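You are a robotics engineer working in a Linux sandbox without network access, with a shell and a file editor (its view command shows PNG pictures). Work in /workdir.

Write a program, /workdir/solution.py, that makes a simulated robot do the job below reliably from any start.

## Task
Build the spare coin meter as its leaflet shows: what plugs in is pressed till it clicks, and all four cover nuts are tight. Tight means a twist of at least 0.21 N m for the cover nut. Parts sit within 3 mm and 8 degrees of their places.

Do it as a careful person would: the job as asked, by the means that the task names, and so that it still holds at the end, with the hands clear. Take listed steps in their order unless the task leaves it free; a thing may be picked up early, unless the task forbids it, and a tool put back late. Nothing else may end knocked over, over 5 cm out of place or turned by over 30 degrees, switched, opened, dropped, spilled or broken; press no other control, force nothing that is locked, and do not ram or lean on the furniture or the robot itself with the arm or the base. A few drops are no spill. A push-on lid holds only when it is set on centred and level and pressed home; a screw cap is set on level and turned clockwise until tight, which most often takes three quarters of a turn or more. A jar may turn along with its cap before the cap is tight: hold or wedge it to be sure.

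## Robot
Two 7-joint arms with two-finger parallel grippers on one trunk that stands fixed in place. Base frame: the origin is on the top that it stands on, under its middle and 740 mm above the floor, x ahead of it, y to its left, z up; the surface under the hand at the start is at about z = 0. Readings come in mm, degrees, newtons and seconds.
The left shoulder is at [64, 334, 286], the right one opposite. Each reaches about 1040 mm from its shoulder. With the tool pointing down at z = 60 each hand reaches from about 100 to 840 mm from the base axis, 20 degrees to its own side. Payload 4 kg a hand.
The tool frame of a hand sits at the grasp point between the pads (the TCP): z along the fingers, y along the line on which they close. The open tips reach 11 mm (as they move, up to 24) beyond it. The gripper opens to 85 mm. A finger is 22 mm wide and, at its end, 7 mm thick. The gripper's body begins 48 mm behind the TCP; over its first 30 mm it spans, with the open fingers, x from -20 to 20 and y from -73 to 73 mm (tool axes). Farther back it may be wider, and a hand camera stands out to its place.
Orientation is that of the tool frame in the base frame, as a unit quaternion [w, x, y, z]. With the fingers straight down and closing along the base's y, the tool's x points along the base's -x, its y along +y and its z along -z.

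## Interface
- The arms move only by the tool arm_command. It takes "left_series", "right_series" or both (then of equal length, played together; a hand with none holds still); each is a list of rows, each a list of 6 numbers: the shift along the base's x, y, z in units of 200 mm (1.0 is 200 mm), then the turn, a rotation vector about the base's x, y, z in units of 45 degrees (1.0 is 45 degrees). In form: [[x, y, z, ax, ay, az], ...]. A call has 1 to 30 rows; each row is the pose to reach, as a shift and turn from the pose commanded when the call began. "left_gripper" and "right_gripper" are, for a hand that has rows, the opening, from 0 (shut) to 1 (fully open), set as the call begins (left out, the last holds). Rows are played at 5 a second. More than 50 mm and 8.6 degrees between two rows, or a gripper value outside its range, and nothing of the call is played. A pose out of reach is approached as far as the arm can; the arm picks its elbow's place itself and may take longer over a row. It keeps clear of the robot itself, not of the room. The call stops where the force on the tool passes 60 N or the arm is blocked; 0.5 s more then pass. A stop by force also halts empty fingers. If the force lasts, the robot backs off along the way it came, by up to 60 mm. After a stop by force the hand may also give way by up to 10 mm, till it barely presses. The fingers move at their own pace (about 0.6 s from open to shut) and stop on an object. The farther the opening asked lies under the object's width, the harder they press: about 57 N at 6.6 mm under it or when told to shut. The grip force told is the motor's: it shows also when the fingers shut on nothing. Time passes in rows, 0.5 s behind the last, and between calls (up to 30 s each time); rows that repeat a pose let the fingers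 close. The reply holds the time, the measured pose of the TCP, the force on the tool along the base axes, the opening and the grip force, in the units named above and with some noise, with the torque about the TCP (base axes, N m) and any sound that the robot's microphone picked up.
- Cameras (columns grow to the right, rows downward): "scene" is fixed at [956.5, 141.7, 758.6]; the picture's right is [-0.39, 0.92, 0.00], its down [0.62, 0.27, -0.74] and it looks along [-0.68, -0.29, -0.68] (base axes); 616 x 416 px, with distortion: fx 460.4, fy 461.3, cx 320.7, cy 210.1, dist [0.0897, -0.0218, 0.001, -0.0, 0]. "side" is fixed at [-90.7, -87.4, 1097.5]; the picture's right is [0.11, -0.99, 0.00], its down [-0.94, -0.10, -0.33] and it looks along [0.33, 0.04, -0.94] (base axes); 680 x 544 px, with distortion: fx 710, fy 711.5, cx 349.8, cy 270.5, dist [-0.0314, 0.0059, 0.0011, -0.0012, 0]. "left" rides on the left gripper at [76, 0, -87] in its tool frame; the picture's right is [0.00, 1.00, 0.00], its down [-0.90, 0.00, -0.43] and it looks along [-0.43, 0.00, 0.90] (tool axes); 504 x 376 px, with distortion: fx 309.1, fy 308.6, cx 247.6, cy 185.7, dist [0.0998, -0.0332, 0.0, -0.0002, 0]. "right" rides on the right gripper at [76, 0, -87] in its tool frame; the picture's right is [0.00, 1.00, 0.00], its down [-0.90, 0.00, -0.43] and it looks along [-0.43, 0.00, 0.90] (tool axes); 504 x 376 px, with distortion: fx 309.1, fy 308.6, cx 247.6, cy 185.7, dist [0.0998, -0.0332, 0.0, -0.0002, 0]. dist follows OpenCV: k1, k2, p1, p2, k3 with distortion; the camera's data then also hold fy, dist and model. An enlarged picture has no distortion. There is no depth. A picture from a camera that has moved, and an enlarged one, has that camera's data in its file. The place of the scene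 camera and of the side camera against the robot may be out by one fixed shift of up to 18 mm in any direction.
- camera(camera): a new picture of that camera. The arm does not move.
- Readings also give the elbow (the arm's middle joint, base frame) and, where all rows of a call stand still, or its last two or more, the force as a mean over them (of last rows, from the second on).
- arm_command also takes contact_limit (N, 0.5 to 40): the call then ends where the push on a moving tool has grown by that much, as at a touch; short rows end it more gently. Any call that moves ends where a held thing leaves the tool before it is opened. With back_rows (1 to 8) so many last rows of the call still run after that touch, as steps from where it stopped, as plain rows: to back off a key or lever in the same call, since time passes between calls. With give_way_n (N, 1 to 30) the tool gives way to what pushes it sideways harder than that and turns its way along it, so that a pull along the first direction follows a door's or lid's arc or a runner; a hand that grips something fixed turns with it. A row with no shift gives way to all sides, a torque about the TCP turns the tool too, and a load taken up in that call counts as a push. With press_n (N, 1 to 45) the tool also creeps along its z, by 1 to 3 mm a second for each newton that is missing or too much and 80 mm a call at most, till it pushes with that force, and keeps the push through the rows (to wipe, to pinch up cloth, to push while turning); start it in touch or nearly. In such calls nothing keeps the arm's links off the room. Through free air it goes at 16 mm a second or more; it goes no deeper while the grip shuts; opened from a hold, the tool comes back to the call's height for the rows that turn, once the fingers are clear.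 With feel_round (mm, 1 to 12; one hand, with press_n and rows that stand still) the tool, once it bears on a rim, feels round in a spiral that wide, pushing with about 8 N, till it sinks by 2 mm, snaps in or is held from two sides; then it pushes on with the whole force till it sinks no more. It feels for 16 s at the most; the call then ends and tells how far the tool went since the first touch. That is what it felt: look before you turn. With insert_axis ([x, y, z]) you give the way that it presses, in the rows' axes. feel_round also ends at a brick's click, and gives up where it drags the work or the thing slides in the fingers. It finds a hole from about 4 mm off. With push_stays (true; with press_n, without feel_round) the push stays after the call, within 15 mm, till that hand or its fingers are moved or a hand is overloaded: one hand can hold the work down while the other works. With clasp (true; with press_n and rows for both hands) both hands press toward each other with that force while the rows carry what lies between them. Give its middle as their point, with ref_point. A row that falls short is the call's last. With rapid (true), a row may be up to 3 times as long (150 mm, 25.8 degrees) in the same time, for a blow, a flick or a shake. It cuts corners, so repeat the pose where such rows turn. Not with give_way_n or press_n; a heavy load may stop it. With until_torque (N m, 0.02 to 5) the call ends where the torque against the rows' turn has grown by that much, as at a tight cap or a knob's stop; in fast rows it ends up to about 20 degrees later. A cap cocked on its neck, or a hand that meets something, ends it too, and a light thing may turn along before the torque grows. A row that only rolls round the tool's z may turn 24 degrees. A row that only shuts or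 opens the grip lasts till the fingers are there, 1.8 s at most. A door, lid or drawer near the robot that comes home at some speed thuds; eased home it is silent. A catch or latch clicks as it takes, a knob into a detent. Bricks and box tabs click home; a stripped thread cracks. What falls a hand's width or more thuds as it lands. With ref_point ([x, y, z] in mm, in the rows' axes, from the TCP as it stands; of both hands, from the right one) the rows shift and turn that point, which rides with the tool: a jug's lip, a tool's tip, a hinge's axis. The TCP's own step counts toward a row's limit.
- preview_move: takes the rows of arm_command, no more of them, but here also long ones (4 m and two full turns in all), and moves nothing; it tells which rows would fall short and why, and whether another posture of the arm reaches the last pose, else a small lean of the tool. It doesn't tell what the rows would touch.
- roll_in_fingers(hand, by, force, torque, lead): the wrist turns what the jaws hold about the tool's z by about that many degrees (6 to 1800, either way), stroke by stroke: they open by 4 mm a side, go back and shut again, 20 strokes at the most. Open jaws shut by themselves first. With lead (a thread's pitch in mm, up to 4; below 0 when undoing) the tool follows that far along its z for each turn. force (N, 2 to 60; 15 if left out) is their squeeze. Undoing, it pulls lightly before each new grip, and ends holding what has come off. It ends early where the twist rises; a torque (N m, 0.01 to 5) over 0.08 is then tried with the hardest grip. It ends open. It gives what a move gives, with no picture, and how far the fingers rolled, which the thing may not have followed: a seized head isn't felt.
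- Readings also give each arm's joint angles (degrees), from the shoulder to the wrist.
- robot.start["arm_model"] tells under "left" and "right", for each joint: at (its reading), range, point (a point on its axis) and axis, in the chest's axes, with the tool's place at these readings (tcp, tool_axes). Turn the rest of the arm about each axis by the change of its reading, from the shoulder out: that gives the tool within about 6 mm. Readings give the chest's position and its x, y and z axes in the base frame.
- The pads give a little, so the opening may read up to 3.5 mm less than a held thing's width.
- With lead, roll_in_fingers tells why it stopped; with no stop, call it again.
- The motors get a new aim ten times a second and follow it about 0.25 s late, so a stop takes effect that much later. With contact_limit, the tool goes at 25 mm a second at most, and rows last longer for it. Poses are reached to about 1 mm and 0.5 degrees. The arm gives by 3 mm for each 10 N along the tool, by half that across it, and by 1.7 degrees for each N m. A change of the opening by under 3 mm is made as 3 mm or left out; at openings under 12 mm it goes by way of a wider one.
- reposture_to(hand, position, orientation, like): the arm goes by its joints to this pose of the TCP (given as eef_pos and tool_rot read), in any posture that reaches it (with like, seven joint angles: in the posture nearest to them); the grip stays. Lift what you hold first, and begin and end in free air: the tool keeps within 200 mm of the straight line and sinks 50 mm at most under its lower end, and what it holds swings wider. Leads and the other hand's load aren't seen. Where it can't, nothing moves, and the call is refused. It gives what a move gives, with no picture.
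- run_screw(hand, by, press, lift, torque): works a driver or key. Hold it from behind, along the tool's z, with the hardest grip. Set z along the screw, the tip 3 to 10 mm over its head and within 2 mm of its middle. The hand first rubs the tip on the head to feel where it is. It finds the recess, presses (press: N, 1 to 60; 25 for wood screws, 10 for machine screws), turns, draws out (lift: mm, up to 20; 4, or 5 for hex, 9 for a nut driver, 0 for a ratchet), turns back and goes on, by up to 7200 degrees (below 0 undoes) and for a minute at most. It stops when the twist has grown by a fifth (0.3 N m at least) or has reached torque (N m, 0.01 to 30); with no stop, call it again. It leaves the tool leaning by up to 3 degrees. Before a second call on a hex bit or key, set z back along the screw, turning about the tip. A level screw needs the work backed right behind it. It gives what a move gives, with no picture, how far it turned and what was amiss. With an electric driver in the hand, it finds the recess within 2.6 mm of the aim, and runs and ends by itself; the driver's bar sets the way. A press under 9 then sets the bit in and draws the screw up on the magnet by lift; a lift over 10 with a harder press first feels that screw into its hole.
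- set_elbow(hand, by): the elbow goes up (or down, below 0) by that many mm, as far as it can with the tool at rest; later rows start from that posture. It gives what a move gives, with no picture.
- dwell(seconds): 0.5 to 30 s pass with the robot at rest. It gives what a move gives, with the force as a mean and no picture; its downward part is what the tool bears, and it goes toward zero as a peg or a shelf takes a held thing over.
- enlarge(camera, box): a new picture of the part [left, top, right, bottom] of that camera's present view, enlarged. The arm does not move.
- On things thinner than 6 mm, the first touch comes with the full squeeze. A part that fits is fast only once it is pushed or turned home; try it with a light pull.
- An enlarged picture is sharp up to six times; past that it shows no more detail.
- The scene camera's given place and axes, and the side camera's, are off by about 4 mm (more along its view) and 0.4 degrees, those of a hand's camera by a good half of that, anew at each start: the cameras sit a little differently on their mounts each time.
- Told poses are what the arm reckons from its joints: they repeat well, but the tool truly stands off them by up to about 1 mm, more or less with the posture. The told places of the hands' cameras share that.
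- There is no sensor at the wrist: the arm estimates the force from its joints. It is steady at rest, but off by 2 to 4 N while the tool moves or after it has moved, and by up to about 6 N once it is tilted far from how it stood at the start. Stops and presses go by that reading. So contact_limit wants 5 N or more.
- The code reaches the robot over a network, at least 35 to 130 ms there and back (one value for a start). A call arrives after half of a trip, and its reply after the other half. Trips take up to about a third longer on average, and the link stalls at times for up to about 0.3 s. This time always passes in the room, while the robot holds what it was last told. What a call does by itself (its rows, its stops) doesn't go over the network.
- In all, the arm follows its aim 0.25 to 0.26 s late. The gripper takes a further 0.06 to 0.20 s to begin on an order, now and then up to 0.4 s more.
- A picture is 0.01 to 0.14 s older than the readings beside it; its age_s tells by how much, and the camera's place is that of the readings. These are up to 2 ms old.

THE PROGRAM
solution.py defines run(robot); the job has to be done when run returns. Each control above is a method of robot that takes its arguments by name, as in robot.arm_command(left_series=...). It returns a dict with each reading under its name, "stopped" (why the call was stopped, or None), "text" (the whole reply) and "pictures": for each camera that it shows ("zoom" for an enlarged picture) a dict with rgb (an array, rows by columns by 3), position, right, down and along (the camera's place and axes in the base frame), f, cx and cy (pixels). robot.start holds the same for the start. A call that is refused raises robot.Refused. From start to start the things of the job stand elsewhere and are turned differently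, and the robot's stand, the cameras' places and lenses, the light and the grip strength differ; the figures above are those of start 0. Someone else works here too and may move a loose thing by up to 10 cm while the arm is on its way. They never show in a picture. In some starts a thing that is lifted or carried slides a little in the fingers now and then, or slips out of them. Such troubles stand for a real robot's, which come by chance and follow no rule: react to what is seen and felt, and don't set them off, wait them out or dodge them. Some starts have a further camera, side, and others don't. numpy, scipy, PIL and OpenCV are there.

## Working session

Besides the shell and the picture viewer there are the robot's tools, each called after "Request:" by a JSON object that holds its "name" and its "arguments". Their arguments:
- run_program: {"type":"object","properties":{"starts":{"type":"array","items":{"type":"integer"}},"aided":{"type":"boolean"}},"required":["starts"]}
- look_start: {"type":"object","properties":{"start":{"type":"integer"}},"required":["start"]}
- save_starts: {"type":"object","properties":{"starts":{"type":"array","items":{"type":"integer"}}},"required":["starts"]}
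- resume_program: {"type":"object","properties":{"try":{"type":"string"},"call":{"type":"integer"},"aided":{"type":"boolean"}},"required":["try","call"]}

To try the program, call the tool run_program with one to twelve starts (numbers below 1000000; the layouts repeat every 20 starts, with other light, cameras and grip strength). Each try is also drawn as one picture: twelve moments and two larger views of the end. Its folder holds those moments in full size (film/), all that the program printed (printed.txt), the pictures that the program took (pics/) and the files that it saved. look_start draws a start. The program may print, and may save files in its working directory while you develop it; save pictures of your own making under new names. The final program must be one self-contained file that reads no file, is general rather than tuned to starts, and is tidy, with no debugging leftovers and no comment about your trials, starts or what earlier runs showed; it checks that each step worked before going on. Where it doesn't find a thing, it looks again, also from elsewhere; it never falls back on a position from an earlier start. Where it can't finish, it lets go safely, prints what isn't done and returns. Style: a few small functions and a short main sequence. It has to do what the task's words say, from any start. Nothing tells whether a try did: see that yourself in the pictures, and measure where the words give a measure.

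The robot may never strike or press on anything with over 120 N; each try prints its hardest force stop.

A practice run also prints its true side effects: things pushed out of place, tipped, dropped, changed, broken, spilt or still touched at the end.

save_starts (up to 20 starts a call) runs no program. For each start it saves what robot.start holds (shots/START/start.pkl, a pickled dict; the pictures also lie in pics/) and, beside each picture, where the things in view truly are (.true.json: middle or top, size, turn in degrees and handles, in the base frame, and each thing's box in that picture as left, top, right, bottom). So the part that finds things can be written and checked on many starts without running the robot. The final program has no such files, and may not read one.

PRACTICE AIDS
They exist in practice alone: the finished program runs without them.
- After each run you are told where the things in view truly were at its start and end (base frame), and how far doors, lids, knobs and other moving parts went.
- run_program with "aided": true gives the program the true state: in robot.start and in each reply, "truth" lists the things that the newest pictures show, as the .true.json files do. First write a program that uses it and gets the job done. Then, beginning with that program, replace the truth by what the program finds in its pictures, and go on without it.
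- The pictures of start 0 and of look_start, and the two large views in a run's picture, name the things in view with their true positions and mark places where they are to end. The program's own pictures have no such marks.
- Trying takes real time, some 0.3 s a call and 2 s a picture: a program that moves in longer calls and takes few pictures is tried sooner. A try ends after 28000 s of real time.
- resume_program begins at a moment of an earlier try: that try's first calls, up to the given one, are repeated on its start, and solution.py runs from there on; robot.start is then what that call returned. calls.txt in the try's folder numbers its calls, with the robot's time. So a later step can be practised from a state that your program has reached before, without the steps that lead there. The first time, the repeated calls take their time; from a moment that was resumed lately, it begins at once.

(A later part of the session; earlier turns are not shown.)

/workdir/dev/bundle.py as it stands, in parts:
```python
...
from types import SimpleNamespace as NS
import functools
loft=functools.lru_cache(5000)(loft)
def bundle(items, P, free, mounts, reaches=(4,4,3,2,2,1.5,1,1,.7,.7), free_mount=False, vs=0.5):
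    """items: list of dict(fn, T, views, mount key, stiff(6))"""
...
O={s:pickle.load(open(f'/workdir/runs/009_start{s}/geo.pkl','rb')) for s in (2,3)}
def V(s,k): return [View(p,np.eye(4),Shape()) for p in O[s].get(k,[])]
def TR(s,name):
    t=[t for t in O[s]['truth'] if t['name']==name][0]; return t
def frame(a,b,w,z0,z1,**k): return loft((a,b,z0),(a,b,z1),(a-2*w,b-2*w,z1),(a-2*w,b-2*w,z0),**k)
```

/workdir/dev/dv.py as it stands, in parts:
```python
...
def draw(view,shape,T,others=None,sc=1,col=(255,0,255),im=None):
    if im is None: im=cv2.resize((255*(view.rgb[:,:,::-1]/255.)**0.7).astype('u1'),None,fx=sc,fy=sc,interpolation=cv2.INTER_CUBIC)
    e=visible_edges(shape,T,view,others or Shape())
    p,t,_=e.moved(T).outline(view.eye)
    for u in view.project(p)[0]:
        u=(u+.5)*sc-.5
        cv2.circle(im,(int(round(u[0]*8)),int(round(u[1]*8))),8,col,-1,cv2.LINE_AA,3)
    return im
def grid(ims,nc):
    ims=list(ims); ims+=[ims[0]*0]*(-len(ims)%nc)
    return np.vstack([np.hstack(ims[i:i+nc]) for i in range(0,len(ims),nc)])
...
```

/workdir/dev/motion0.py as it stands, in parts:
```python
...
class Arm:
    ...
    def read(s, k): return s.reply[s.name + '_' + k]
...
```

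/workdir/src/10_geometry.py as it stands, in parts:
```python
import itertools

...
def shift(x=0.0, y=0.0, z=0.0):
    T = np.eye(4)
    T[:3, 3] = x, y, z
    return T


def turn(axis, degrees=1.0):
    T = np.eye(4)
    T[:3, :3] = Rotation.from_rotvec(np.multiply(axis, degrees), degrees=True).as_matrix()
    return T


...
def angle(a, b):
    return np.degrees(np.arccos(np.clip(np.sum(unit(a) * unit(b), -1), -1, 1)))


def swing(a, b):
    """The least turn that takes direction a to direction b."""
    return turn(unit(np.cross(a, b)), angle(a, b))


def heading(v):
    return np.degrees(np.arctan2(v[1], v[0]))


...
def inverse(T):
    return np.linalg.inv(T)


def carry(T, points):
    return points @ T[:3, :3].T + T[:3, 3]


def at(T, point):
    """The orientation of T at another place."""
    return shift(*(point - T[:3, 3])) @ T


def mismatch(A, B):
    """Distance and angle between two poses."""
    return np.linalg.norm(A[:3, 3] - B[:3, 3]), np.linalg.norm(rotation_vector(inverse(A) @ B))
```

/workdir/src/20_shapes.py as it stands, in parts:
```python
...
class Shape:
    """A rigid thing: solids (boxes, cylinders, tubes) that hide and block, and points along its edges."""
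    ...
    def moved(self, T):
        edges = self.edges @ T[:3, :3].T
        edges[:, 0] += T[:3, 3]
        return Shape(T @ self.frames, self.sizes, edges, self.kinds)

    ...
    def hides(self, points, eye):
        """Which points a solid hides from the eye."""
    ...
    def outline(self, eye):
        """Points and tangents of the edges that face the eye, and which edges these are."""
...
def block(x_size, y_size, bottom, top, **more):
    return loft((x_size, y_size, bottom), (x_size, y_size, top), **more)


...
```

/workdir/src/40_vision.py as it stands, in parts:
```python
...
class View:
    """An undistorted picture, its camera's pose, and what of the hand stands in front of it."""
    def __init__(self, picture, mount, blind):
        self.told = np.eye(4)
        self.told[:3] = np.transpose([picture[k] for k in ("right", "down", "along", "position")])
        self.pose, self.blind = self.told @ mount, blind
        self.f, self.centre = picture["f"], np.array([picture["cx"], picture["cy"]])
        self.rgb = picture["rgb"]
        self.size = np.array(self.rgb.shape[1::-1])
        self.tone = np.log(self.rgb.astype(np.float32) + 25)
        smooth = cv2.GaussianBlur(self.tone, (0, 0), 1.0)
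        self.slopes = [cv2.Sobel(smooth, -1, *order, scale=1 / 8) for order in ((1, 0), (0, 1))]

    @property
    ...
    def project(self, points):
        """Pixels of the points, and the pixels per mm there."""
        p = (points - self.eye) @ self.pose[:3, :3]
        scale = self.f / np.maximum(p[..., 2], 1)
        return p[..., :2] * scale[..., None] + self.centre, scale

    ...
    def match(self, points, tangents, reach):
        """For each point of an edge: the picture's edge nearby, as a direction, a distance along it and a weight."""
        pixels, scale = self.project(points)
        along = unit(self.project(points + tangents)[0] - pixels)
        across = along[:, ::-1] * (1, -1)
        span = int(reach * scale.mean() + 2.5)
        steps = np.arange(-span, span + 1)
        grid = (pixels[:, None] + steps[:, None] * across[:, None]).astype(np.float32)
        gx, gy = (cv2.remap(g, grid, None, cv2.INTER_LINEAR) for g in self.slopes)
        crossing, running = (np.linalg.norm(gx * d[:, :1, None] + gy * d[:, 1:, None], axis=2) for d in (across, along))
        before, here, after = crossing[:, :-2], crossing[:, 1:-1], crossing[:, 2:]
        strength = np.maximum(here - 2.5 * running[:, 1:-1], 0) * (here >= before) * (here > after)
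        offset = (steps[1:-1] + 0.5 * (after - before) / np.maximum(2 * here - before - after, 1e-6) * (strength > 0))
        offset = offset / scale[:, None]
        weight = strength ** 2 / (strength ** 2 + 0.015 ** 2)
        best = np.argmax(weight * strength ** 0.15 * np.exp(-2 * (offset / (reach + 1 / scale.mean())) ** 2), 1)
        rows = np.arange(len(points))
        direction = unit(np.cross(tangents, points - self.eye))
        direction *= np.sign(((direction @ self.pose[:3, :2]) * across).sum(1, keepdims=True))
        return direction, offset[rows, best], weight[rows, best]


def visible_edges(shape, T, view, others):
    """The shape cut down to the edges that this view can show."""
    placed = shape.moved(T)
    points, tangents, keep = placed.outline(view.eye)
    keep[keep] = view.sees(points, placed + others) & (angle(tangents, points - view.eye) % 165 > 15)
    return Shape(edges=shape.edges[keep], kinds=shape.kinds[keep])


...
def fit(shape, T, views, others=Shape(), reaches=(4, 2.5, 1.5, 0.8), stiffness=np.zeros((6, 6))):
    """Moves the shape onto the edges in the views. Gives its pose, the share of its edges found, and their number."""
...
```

View /workdir/dev/m.png

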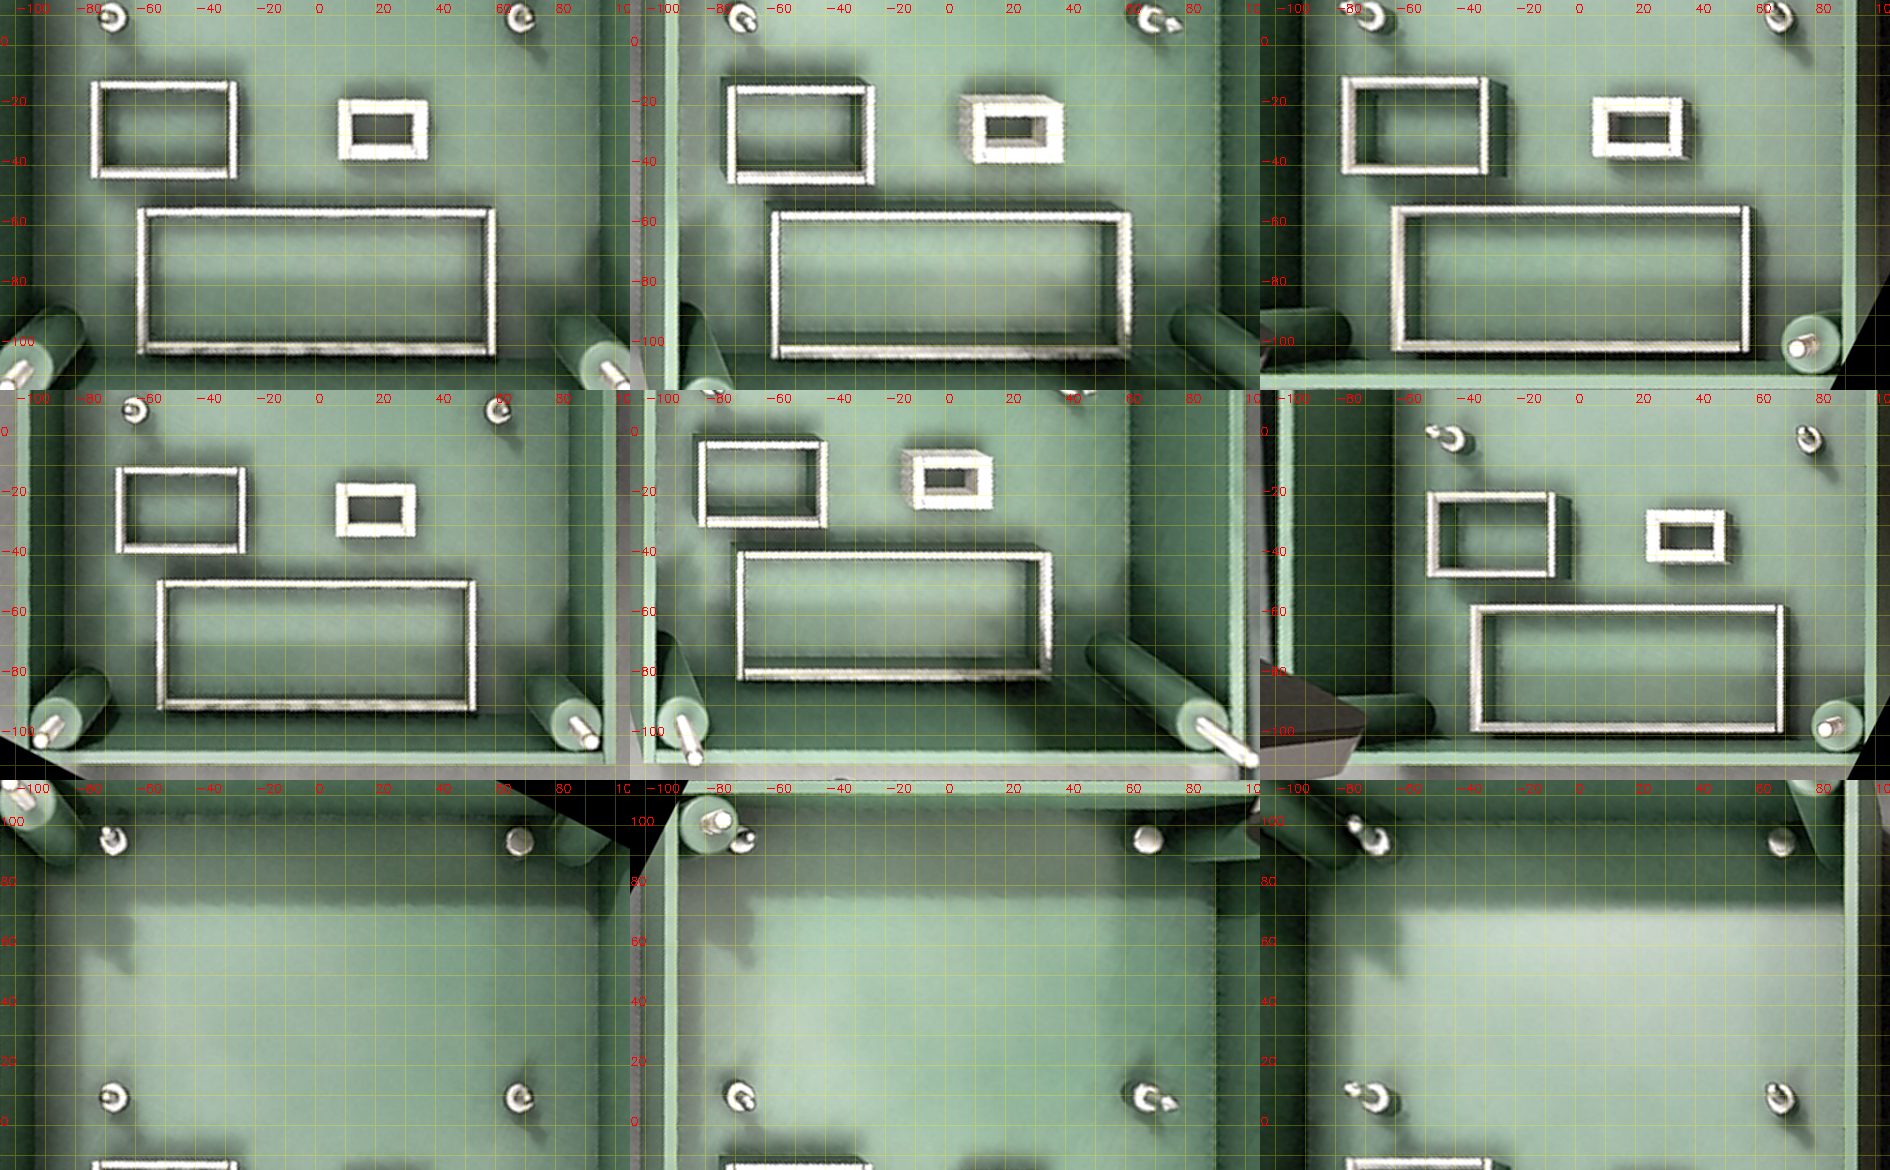

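```bash
cd /workdir; cat > dev/g4.py <<'E'
exec(open('/workdir/dev/g2m.py').read())
P,mounts=pickle.load(open('dev/g3.pkl','rb'))
P.update(h=50,w=4,fl=4,px=87,py=97,pd=17,ph=50,sd=6,ox=68,oy0=9,oy1=95,oh=14,nd=5,nh=24,cx=-50,cy=-28,ca=47.5,cb=31.5,cw=3,ch=14,sx=22,sy=-28,sa=29,sb=19,sw=4.5,sh=12,ty=-79,ta=117.5,tb=47.5,tw=3,th=14)
items=[]
for s in (2,3):
    for fn,key,name,z,h in ((case,'caseright','spare meter case',0,'r'),(case,'caseleft','spare meter case',0,'l'),(board,'boardright','circuit board',17,'r'),(cover,'coverleft','meter cover',21,'l')):
        t=TR(s,name); items.append(dict(fn=fn,T=shift(*t['centre'][:2],z)@turn(Z,t['yaw']+(.4 if s==3 and z==0 else 0)),views=V(s,key),m=f'{s}{h}',stiff=[1e4,1e4,0,0,0,300]))
P=bundle(items,P,[],mounts,free_mount=True,reaches=(2,2,2,1.5,1.5,1))
P=bundle(items,P,P,mounts,free_mount=True,reaches=(1.5,1.5,1,1,1,.7,.7))
pickle.dump((P,mounts),open('dev/g4.pkl','wb'))
cv2.imwrite('dev/m.png',grid([draw(items[i]['views'][j],items[i]['shape'],items[i]['T'],sc=1.8) for i,j in ((4,1),(5,2))],2))
for fs in (0.99,0.995,1,1.005,1.01):
    its=[dict(it,views=[View(dict(p,f=p['f']*fs),np.eye(4),Shape()) for p in O[3][k]],stiff=[1e4,1e4,0,0,0,0]) for it,k in ((items[4],'caseright'),(items[6],'boardright'))]
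    m={'3r':mounts['3r']@shift(z=-300*(fs-1))}
    print(fs); bundle(its,P,[],m,free_mount=True,reaches=(2,1.5,1,1,.7,.7))
E
time python3 dev/g4.py
```

```text
case [335.29  51.11  -0.11] [  0.  -0. -90.] 0.47
case [335.21  50.95  -0.13] [  0.    -0.   -89.81] 0.43
board [ 461.16 -177.14   17.12] [  0.     0.   -90.03] 0.64
cover [402.65 311.    21.12] [ -0.     0.   -89.83] 0.75
case [381.17 145.87  -0.08] [ -0.    -0.   -92.65] 0.47
case [382.37 145.94  -0.1 ] [ -0.     0.   -92.57] 0.53
board [459.53 -77.46  17.08] [ -0.     0.   -89.98] 0.67
cover [402.39 410.37  21.09] [ -0.     0.   -89.81] 0.87
2l [ 1.07 -0.05 -3.06] [ 0.11 -0.1  -0.3 ]
2r [-0.16 -0.85 -3.36] [-0.06  0.16  0.08]
3l [ 0.31 -0.41 -2.93] [0.01 0.05 0.  ]
3r [ 1.81 -1.17  7.48] [-0.01  0.01 -0.07]
view shifts rms [0.1  0.11 0.19]
h=48.92, w=4.32, fl=5.06, px=86.75, py=96.70, pd=18.15, ph=48.52, sd=4.01, ox=67.85, oy0=9.05, oy1=94.65, od=9.37, oh=12.53, nd=3.68, nh=22.13, cx=-49.87, cy=-27.97, ca=47.99, cb=32.01, cw=3.25, ch=16.65, sx=21.95, sy=-28.03, sa=29.43, sb=19.48, sw=4.78, sh=14.75, ty=-77.71, ta=118.19, tb=48.09, tw=3.20, th=14.76, bt=1.68, hx=67.97, hy=42.97, hd=6.04, rx=-47.93, ry=-16.09, ra=26.24, rb=32.18, rw=3.87, rh=9.45, tx=49.34, tyy=-16.07, taa=31.69, tbb=24.21, dy=31.87, da=52.70, db=21.96, fx=-47.95, fy=27.87, fd=20.00, fi=12.30, xy=-14.00, xa=29.73, xb=25.63, xh=25.27, ya=15.15, yb=29.24, yh=26.08, mx=49.99, my=29.84, md=10.36, mh=39.91, m2=5.42, ct=2.64, kx=86.91, ky=96.99, kd=6.69, wy=83.91, wa=47.00, wb=17.14, bx=50.21, by=81.90, bd=14.15, lx=-49.93, ly=-27.89, la=37.69, lb=14.03, ga=58.96, gb=12.64, gy=3.93
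case [335.03  51.23  -0.12] [  0.    -0.01 -89.98] 0.64
case [335.04  51.11  -0.18] [  0.    -0.   -89.79] 0.6
board [ 461.09 -177.13   17.13] [  0.     0.   -89.98] 0.64
cover [402.61 311.02  21.17] [ -0.     0.   -89.82] 0.76
case [380.76 145.85  -0.09] [ -0.01  -0.   -92.64] 0.67
case [382.21 145.93  -0.08] [ -0.01   0.   -92.55] 0.7
board [459.42 -77.44  17.09] [ -0.01   0.   -89.89] 0.65
cover [402.35 410.4   21.07] [ -0.01   0.   -89.78] 0.88
2l [ 0.79 -0.34 -2.33] [ 0.08 -0.06 -0.31]
2r [-0.39 -0.98 -2.49] [-0.08  0.2   0.03]
3l [ 0.23 -1.04 -1.9 ] [-0.07  0.07 -0.03]
3r [ 1.85 -1.35  8.18] [-0.06 -0.02 -0.16]
view shifts rms [0.11 0.12 0.11]
0.99

case [380.77 145.88   0.01] [ -0.02  -0.   -92.61] 0.66
board [459.39 -77.45  16.82] [ -0.01   0.   -89.85] 0.65
3r [ 1.79 -1.29 11.14] [-0.04 -0.   -0.2 ]
view shifts rms [0.1  0.16 0.13]
0.995

case [380.77 145.87  -0.16] [ -0.02  -0.   -92.61] 0.67
board [459.41 -77.43  16.85] [ -0.01   0.   -89.86] 0.65
3r [ 1.79 -1.39  9.76] [-0.05 -0.   -0.19]
view shifts rms [0.1  0.15 0.13]
1

case [380.77 145.86  -0.31] [ -0.02  -0.   -92.62] 0.67
board [459.43 -77.41  16.89] [ -0.01   0.   -89.87] 0.65
3r [ 1.81 -1.47  8.38] [-0.06 -0.01 -0.19]
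view shifts rms [0.09 0.13 0.12]
1.005

case [380.77 145.85  -0.47] [ -0.02  -0.   -92.62] 0.67
board [459.45 -77.4   16.92] [ -0.01   0.   -89.87] 0.65
3r [ 1.81 -1.55  7.  ] [-0.08 -0.01 -0.18]
view shifts rms [0.09 0.11 0.12]
1.01

case [380.76 145.84  -0.61] [ -0.02  -0.   -92.63] 0.66
board [459.47 -77.38  16.97] [ -0.01   0.   -89.88] 0.65
3r [ 1.82 -1.63  5.61] [-0.09 -0.01 -0.17]
view shifts rms [0.1  0.1  0.11]
real	0m24.000s
user	0m35.808s
sys	0m1.031s
```

View /workdir/dev/m.png

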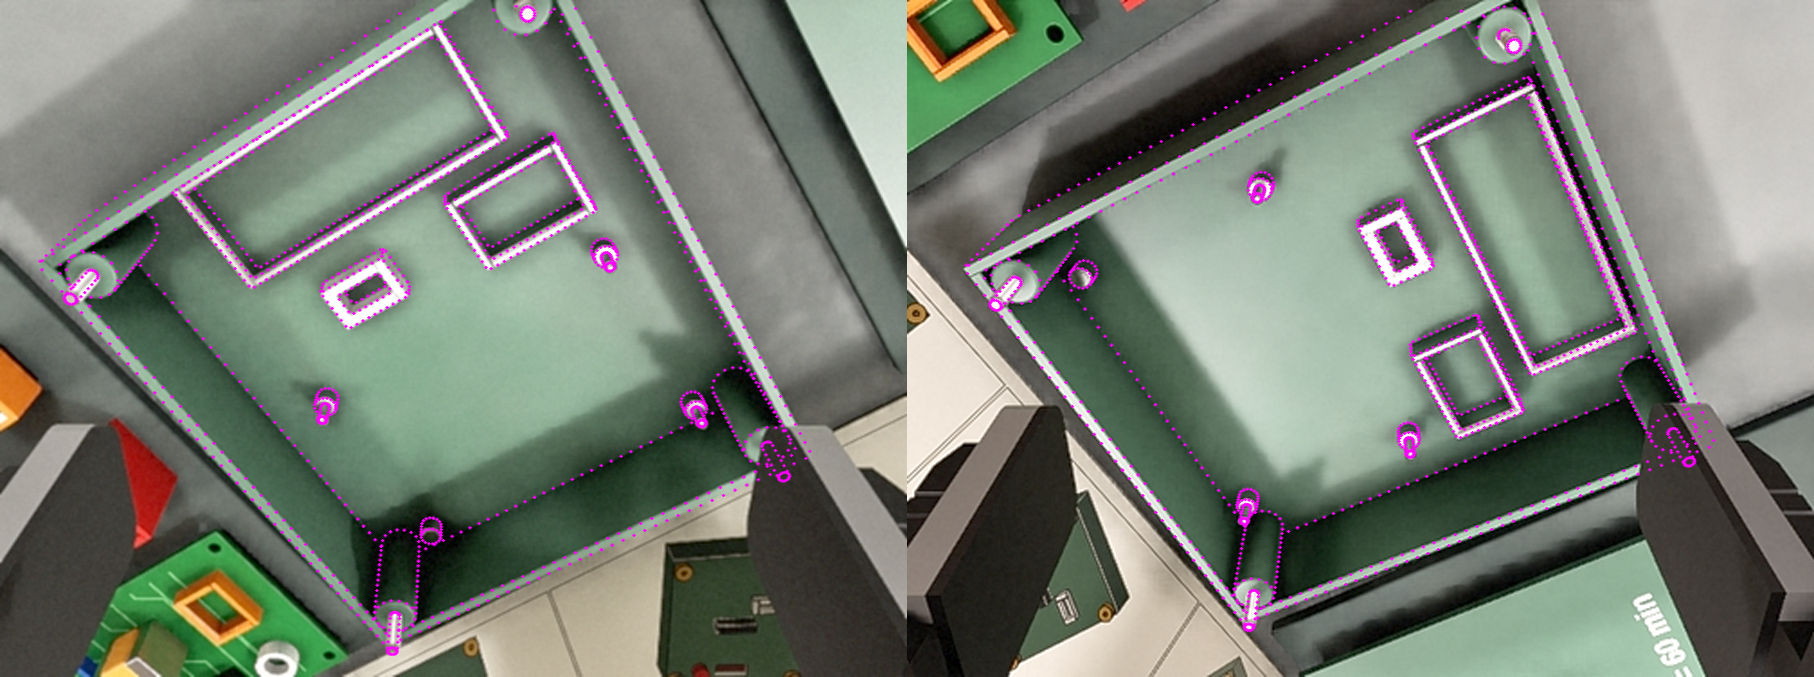

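```bash
cd /workdir
python3 - <<'E'
s=open('src/40_vision.py').read()
s=s.replace("""        self.tone = np.log(self.rgb.astype(np.float32) + 25)
        smooth = cv2.GaussianBlur(self.tone, (0, 0), 1.0)
        self.slopes = [cv2.Sobel(smooth, -1, *order, scale=1 / 8) for order in ((1, 0), (0, 1))]
""","""        fine, broad = (cv2.GaussianBlur(self.rgb.astype(np.float32), (0, 0), blur) for blur in (0.9, 5))
        self.slopes = [cv2.Sobel(fine, -1, *order, scale=1 / 8) / (broad + 25) for order in ((1, 0), (0, 1))]
""")
s=s.replace("""        strength = np.maximum(here - 2.5 * running[:, 1:-1], 0) * (here >= before) * (here > after)
""","""        strength = np.maximum(here - 2.5 * running[:, 1:-1], 0) * (here >= before) * (here > after)
""")
s=s.replace("""

def visible_edges(""","""
    def edge_maps(self, pixel, slack):
        \"\"\"How clearly an edge runs within the slack of each place, for 12 directions, in pixels of the given size.\"\"\"
        gx, gy = self.slopes
        xx, xy, yy = ((a * b).sum(2) for a, b in ((gx, gx), (gx, gy), (gy, gy)))
        maps = []
        for a in np.radians(np.arange(12) * 15):
            running = xx * np.cos(a) ** 2 + xy * np.sin(2 * a) + yy * np.sin(a) ** 2
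            strength = np.maximum(np.sqrt(np.abs(xx + yy - running)) - 2.5 * np.sqrt(np.abs(running)), 0)
            clear = cv2.blur((strength ** 2 / (strength ** 2 + 0.015 ** 2)).astype(np.float32), (2, 2))
            clear = cv2.GaussianBlur(cv2.dilate(clear, disc(slack * pixel)), (0, 0), 0.6 * slack * pixel)
            maps.append(cv2.resize(clear, None, fx=1 / pixel, fy=1 / pixel, interpolation=cv2.INTER_AREA))
        return np.array(maps)


def disc(radius):
    return cv2.getStructuringElement(cv2.MORPH_ELLIPSE, (2 * round(radius) + 1,) * 2)


def visible_edges(""")
s+='''

def sphere(count):
    """Directions spread evenly over a sphere."""
    z = 1 - (2 * np.arange(count) + 1) / count
    a = np.arange(count) * np.pi * (3 - 5 ** 0.5)
    return np.stack([np.sqrt(1 - z * z) * np.cos(a), np.sqrt(1 - z * z) * np.sin(a), z], 1)


SIGHTS = sphere(250)


@functools.cache
def aspects(shape):
    """A thinned copy of the shape's edges, and which of them show from each direction."""
    every = 1 + len(shape.edges) // 400
    pick = (shape.kinds[:, 1] > 0) | (np.arange(len(shape.edges)) % every == 0)
    thin = Shape(shape.frames, shape.sizes, shape.edges[pick], shape.kinds[pick])
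    shown = []
    for sight in SIGHTS:
        points, _, keep = thin.outline(300 * sight)
        keep[keep] = ~thin.hides(points, 300 * sight) & (np.random.default_rng(0).random(len(points)) < np.where(thin.kinds[keep, 1] > 0, 1 / every, 2))
        shown.append((points[keep[thin.outline(300 * sight)[2]]], thin.edges[keep, 1]))
    return shown


def search(shape, turns, middle, span, views, cell=1.5, count=8):
    """The likeliest poses of the shape, among these orientations and the places within the span of the middle."""
    steps = [np.arange(-s, s + 0.1, cell) for s in span]
    moves = np.stack(np.meshgrid(*steps), -1).reshape(-1, 3)
    tables = []
    for view in views:
        centre, scale = view.project(middle)
        pixel = scale * cell
        lookup = np.rint((view.project(middle + moves)[0] - centre) / pixel).astype(int)
        wide = np.abs(lookup).max()
        maps = np.pad(view.edge_maps(pixel, 0.5) - 0.45, ((0, 0), (wide, wide), (wide, wide)))
        windows = np.lib.stride_tricks.sliding_window_view((maps * 100).astype(np.int16), (2 * wide + 1,) * 2, (1, 2))
        tables.append((view, pixel, windows, (lookup + wide) @ (1, 2 * wide + 1)))
    found = []
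    for R in turns:
        T, score = at(R, middle), 0
        for view, pixel, windows, lookup in tables:
            points, tangents = aspects(shape)[np.argmax(SIGHTS @ carry(inverse(T), view.eye))]
            pixels = view.project(carry(T, points))[0]
            way = np.rint(heading((view.project(carry(T, points + tangents))[0] - pixels).T) / 15).astype(int) % 12
            u, v = np.clip(np.rint((pixels + 0.5) / pixel - 0.5), 0, np.array(windows.shape[2:0:-1]) - 1).astype(int).T
            score = score + windows[way, v, u].sum(0, dtype=np.int16).ravel()[lookup].astype(int)
        lowest = carry(T, shape.edges[:, 0])[:, 2].min()
        score = np.where(lowest + moves[:, 2] > -4, score, -10 ** 6)
        found.append((score.max(), shift(*moves[score.argmax()]) @ T))
    best = []
    for _, T in sorted(found, key=lambda pair: -pair[0]):
        if len(best) < count and all(mismatch(T, other)[0] > 5 or mismatch(T, other)[1] > 22 for other in best):
            best.append(T)
    return best
'''
open('src/40_vision.py','w').write(s)
s=open('src/10_geometry.py').read()
s=s.replace("import itertools","import functools\nimport itertools")
open('src/10_geometry.py','w').write(s)
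E
cat > dev/g5m.py <<'E'
exec(open('/workdir/dev/bundle.py').read())
mounts=pickle.load(open('dev/g4.pkl','rb'))[1]
def module(a,b,h,body0,pa,pb,c,ch,la,lb,f,top=0):
    return (block(a,b,body0,h-top,fillet=f)+loft((pa-2*c,pb-2*c,0),(pa,pb,ch),(pa,pb,body0))+(loft((la,lb,h)) if not top else block(la,lb,h-top,h))).moved(shift(z=-h/2))
MODELS=dict(
 relay=('relay',lambda p:module(p.a,p.b,p.h,p.b0,p.pa,p.pb,p.c,p.ch,p.la,p.lb,1.5),dict(a=24,b=30,h=30,b0=7,pa=18,pb=24,c=2,ch=2.5,la=19,lb=25)),
 timer=('timer module',lambda p:module(p.a,p.b,p.h,p.b0,p.pa,p.pb,p.c,p.ch,p.la,p.lb,1.5),dict(a=32,b=22,h=30,b0=7,pa=26,pb=16,c=2,ch=2.5,la=27,lb=17)),
 display=('display module',lambda p:module(p.a,p.b,p.h,p.b0,p.pa,p.pb,p.c,p.ch,p.la,p.lb,1.2),dict(a=52,b=22,h=30,b0=7,pa=44,pb=14,c=2,ch=2.5,la=46,lb=16)),
 sensor=('coin sensor',lambda p:module(p.a,p.b,p.h,p.b0,p.pa,p.pb,p.c,p.ch,p.la,p.lb,1.2,p.top),dict(a=28,b=16,h=28,b0=8,pa=20,pb=10,c=2,ch=2.5,la=22,lb=4,top=1.5)),
 fuse=('meter fuse',lambda p:(rod(p.a,p.b0,p.h,fillet=1)+loft((p.pa-2*p.c,0),(p.pa,p.ch),(p.pa,p.b0))).moved(shift(z=-p.h/2)),dict(a=18,h=27,b0=7,pa=12,c=2,ch=2.5)),
 chute=('coin chute',lambda p:(loft((p.a-2*p.c,p.b-2*p.c,0),(p.a,p.b,p.ch),(p.a,p.b,p.h1))+loft((p.la,p.lb,p.h1),(p.la,p.lb,p.h),(p.ia,p.ib,p.h),(p.ja,p.jb,p.jh))).moved(shift(z=-19)),dict(a=40,b=24,c=1.5,ch=2,h1=35,h=38,la=38,lb=18,ia=34,ib=14,ja=30,jb=8,jh=35)),
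 mouth=('coin mouthpiece',lambda p:(loft((p.a,p.b,p.b0),(p.a,p.b,p.h),(p.ia,p.ib,p.h),(p.ja,p.jb,p.jh))+block(p.pa,p.pb,0,p.b0)).moved(shift(z=-8.5)),dict(a=48,b=22,b0=8,h=17,ia=36,ib=10,ja=30,jb=4,jh=14,pa=37,pb=13)),
 cap=('start button cap',lambda p:rod(p.a,-p.h/2,p.h/2,fillet=1.5),dict(a=24,h=15)),
 nut=('cover nut',lambda p:loft((p.a,-p.h/2),(p.a,p.h/2),(p.i,p.h/2),(p.j,p.h/2-1)),dict(a=27,h=14,i=8,j=6)),
 token=('token box',lambda p:(frame(p.a,p.b,p.w,0,p.h)+block(p.d,p.b-2*p.w,3,p.h)+block(p.a-2,p.b-2,0,3)).moved(shift(z=-p.h/2)),dict(a=110,b=40,h=40,w=3,d=6)),
)
def turns_for(ups,step=10):
    return [turn(Z,a)@(swing(u,Z) if u[2]>-.999 else turn(X,180)) for u in ups for a in range(0,360,step)]
ALL=turns_for([X,Y,Z,-Z]+[u for u in sphere(130) if u[1]>0])
def VV(s,name):
    key={'cover nut':'nutleft'}.get(name,name+'right'); vs=V(s,key); m=f'{s}'+('l' if 'nut' in key else 'r')
    for v in vs: v.pose=v.told@mounts[m]
    return vs,m
E
cat > dev/g5.py <<'E'
exec(open('/workdir/dev/g5m.py').read())
ims=[];res={}
for k,(name,fn,P) in MODELS.items():
    items=[]
    for s in (2,3):
        vs,m=VV(s,name)
        if len(vs)<2 or (k,s) in (('timer',2),): continue
        t=sorted([t for t in O[s]['truth'] if t['name']==name],key=lambda t:t['centre'][0])[-1]
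        sh=fn(NS(**P)); t0=time.time()
        c=search(sh,ALL,np.array(t['centre']),(6,6,6),vs); t1=time.time()
        r=sorted([fit(sh,T,vs,reaches=(2.5,1.5,.8)) for T in c],key=lambda r:-(r[1]-.4)*r[2])
        print(k,s,t['centre'],t['tilt'],'->',r[0][0][:3,3],round(angle(r[0][0][:3,2],Z)),[round(x[1],2) for x in r[:4]],round(t1-t0,1),round(time.time()-t1,1))
        items.append(dict(fn=fn,T=r[0][0],views=vs,m=m))
    res[k]=bundle(items,P,P,mounts,reaches=(2,1.5,1.5,1,1,.7,.7,.5,.5)),[it['T'] for it in items]
    ims+=[draw(it['views'][j],it['shape'],it['T'])[:,64:440] for it in items for j in (0,)]
pickle.dump(res,open('dev/g5.pkl','wb'))
cv2.imwrite('dev/m.png',grid(ims,5))
E
time python3 dev/g5.py | grep -v 'lambda\|view shifts'
```

```text
relay 2 [290.0, -205.0, 21.0] 90 -> [ 289.67 -204.48   19.8 ] 91 [np.float64(0.65), np.float64(0.59), np.float64(0.47), np.float64(0.47)] 1.4 0.3
relay 3 [297.0, -25.0, 24.0] 0 -> [295.73 -24.99  23.18] 1 [np.float64(0.68), np.float64(0.68), np.float64(0.52), np.float64(0.45)] 1.6 0.4
a=23.94, b=29.95, h=30.08, b0=6.94, pa=17.86, pb=24.03, c=1.64, ch=1.53, la=18.15, lb=24.19
timer 3 [297.0, -95.0, 24.0] 0 -> [296.04 -94.72  23.38] 1 [np.float64(0.7), np.float64(0.7), np.float64(0.53), np.float64(0.53)] 1.8 0.4
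a=31.84, b=21.73, h=30.30?, b0=6.88?, pa=25.03?, pb=16.79?, c=2.00?, ch=2.34?, la=26.11, lb=16.17
display 3 [299.0, -155.0, 20.0] 90 -> [ 298.64 -154.21   19.52] 91 [np.float64(0.52), np.float64(0.42), np.float64(0.4), np.float64(0.37)] 1.1 0.4
a=51.58, b=21.36, h=29.68, b0=6.72, pa=41.82, pb=13.54?, c=1.66, ch=1.43, la=46.24?, lb=17.09?
sensor 2 [285.0, -146.0, 17.0] 90 -> [ 284.55 -144.93   15.8 ] 90 [np.float64(0.61), np.float64(0.34), np.float64(0.33), np.float64(0.3)] 1.2 0.3
sensor 3 [468.0, -192.0, 17.0] 90 -> [ 466.44 -191.82   16.49] 91 [np.float64(0.63), np.float64(0.6), np.float64(0.48), np.float64(0.41)] 1.4 0.3
a=28.20, b=15.81, h=28.43, b0=8.87, pa=20.03, pb=10.11, c=1.56, ch=1.51, la=23.85?, lb=3.50?, top=1.34
fuse 2 [480.0, -73.0, 9.0] 90 -> [479.71 -71.65   7.81] 92 [np.float64(0.49), np.float64(0.5), np.float64(0.48), np.float64(0.48)] 1.1 0.2
fuse 3 [365.0, -220.0, 23.0] 0 -> [ 363.61 -219.45   20.32] 2 [np.float64(0.7), np.float64(0.7), np.float64(0.7), np.float64(0.7)] 1.1 0.2
a=18.34, h=25.51, b0=6.75, pa=11.88, c=1.15, ch=1.35?
chute 2 [530.0, -290.0, 25.0] 22 -> [ 529.97 -289.89   23.65] 159 [np.float64(0.49), np.float64(0.33), np.float64(0.32), np.float64(0.28)] 1.3 0.5
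chute 3 [553.0, -205.0, 12.0] 90 -> [ 551.54 -204.29   10.86] 92 [np.float64(0.48), np.float64(0.38), np.float64(0.33), np.float64(0.28)] 1.4 0.5
a=39.65, b=23.82, c=0.17, ch=0.20, h1=34.64, h=36.86, la=39.86, lb=16.16?, ia=35.91?, ib=12.08?, ja=32.16?, jb=7.99?, jh=34.66
mouth 2 [263.0, -258.0, 18.0] 0 -> [ 262.81 -257.01   16.16] 0 [np.float64(0.65), np.float64(0.65), np.float64(0.38), np.float64(0.38)] 1.2 0.3
a=48.15, b=22.25, b0=6.48?, h=18.39?, ia=35.86, ib=9.87, ja=29.86?, jb=3.73?, jh=15.28?, pa=37.05?, pb=13.91?
cap 2 [153.0, -138.0, 8.0] 0 -> [ 152.43 -136.71    5.77] 178 [np.float64(0.78), np.float64(0.78), np.float64(0.74), np.float64(0.74)] 0.9 0.2
cap 3 [182.0, -136.0, 8.0] 0 -> [ 181.46 -135.48    6.57] 1 [np.float64(0.76), np.float64(0.76), np.float64(0.76), np.float64(0.76)] 0.8 0.2
a=23.87, h=15.16
nut 2 [301.0, 180.0, 9.0] 18 -> [300.87 180.82   8.96] 18 [np.float64(0.54), np.float64(0.53), np.float64(0.52), np.float64(0.52)] 1.0 0.3
nut 3 [285.0, 558.0, 7.0] 0 -> [285.   558.32   6.29] 1 [np.float64(0.76), np.float64(0.76), np.float64(0.75), np.float64(0.75)] 1.2 0.4
a=27.06, h=13.10?, i=8.32, j=6.73
token 2 [362.0, -158.0, 29.0] 0 -> [ 361.64 -156.96   27.67] 1 [np.float64(0.64), np.float64(0.64), np.float64(0.59), np.float64(0.55)] 1.6 0.7
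token 3 [362.0, -58.0, 29.0] 0 -> [360.75 -57.58  28.23] 1 [np.float64(0.71), np.float64(0.71), np.float64(0.62), np.float64(0.59)] 1.7 0.8
a=110.00, b=40.19, h=38.00, w=3.00, d=5.96
real	0m36.335s
user	0m36.645s
sys	0m0.407s
```

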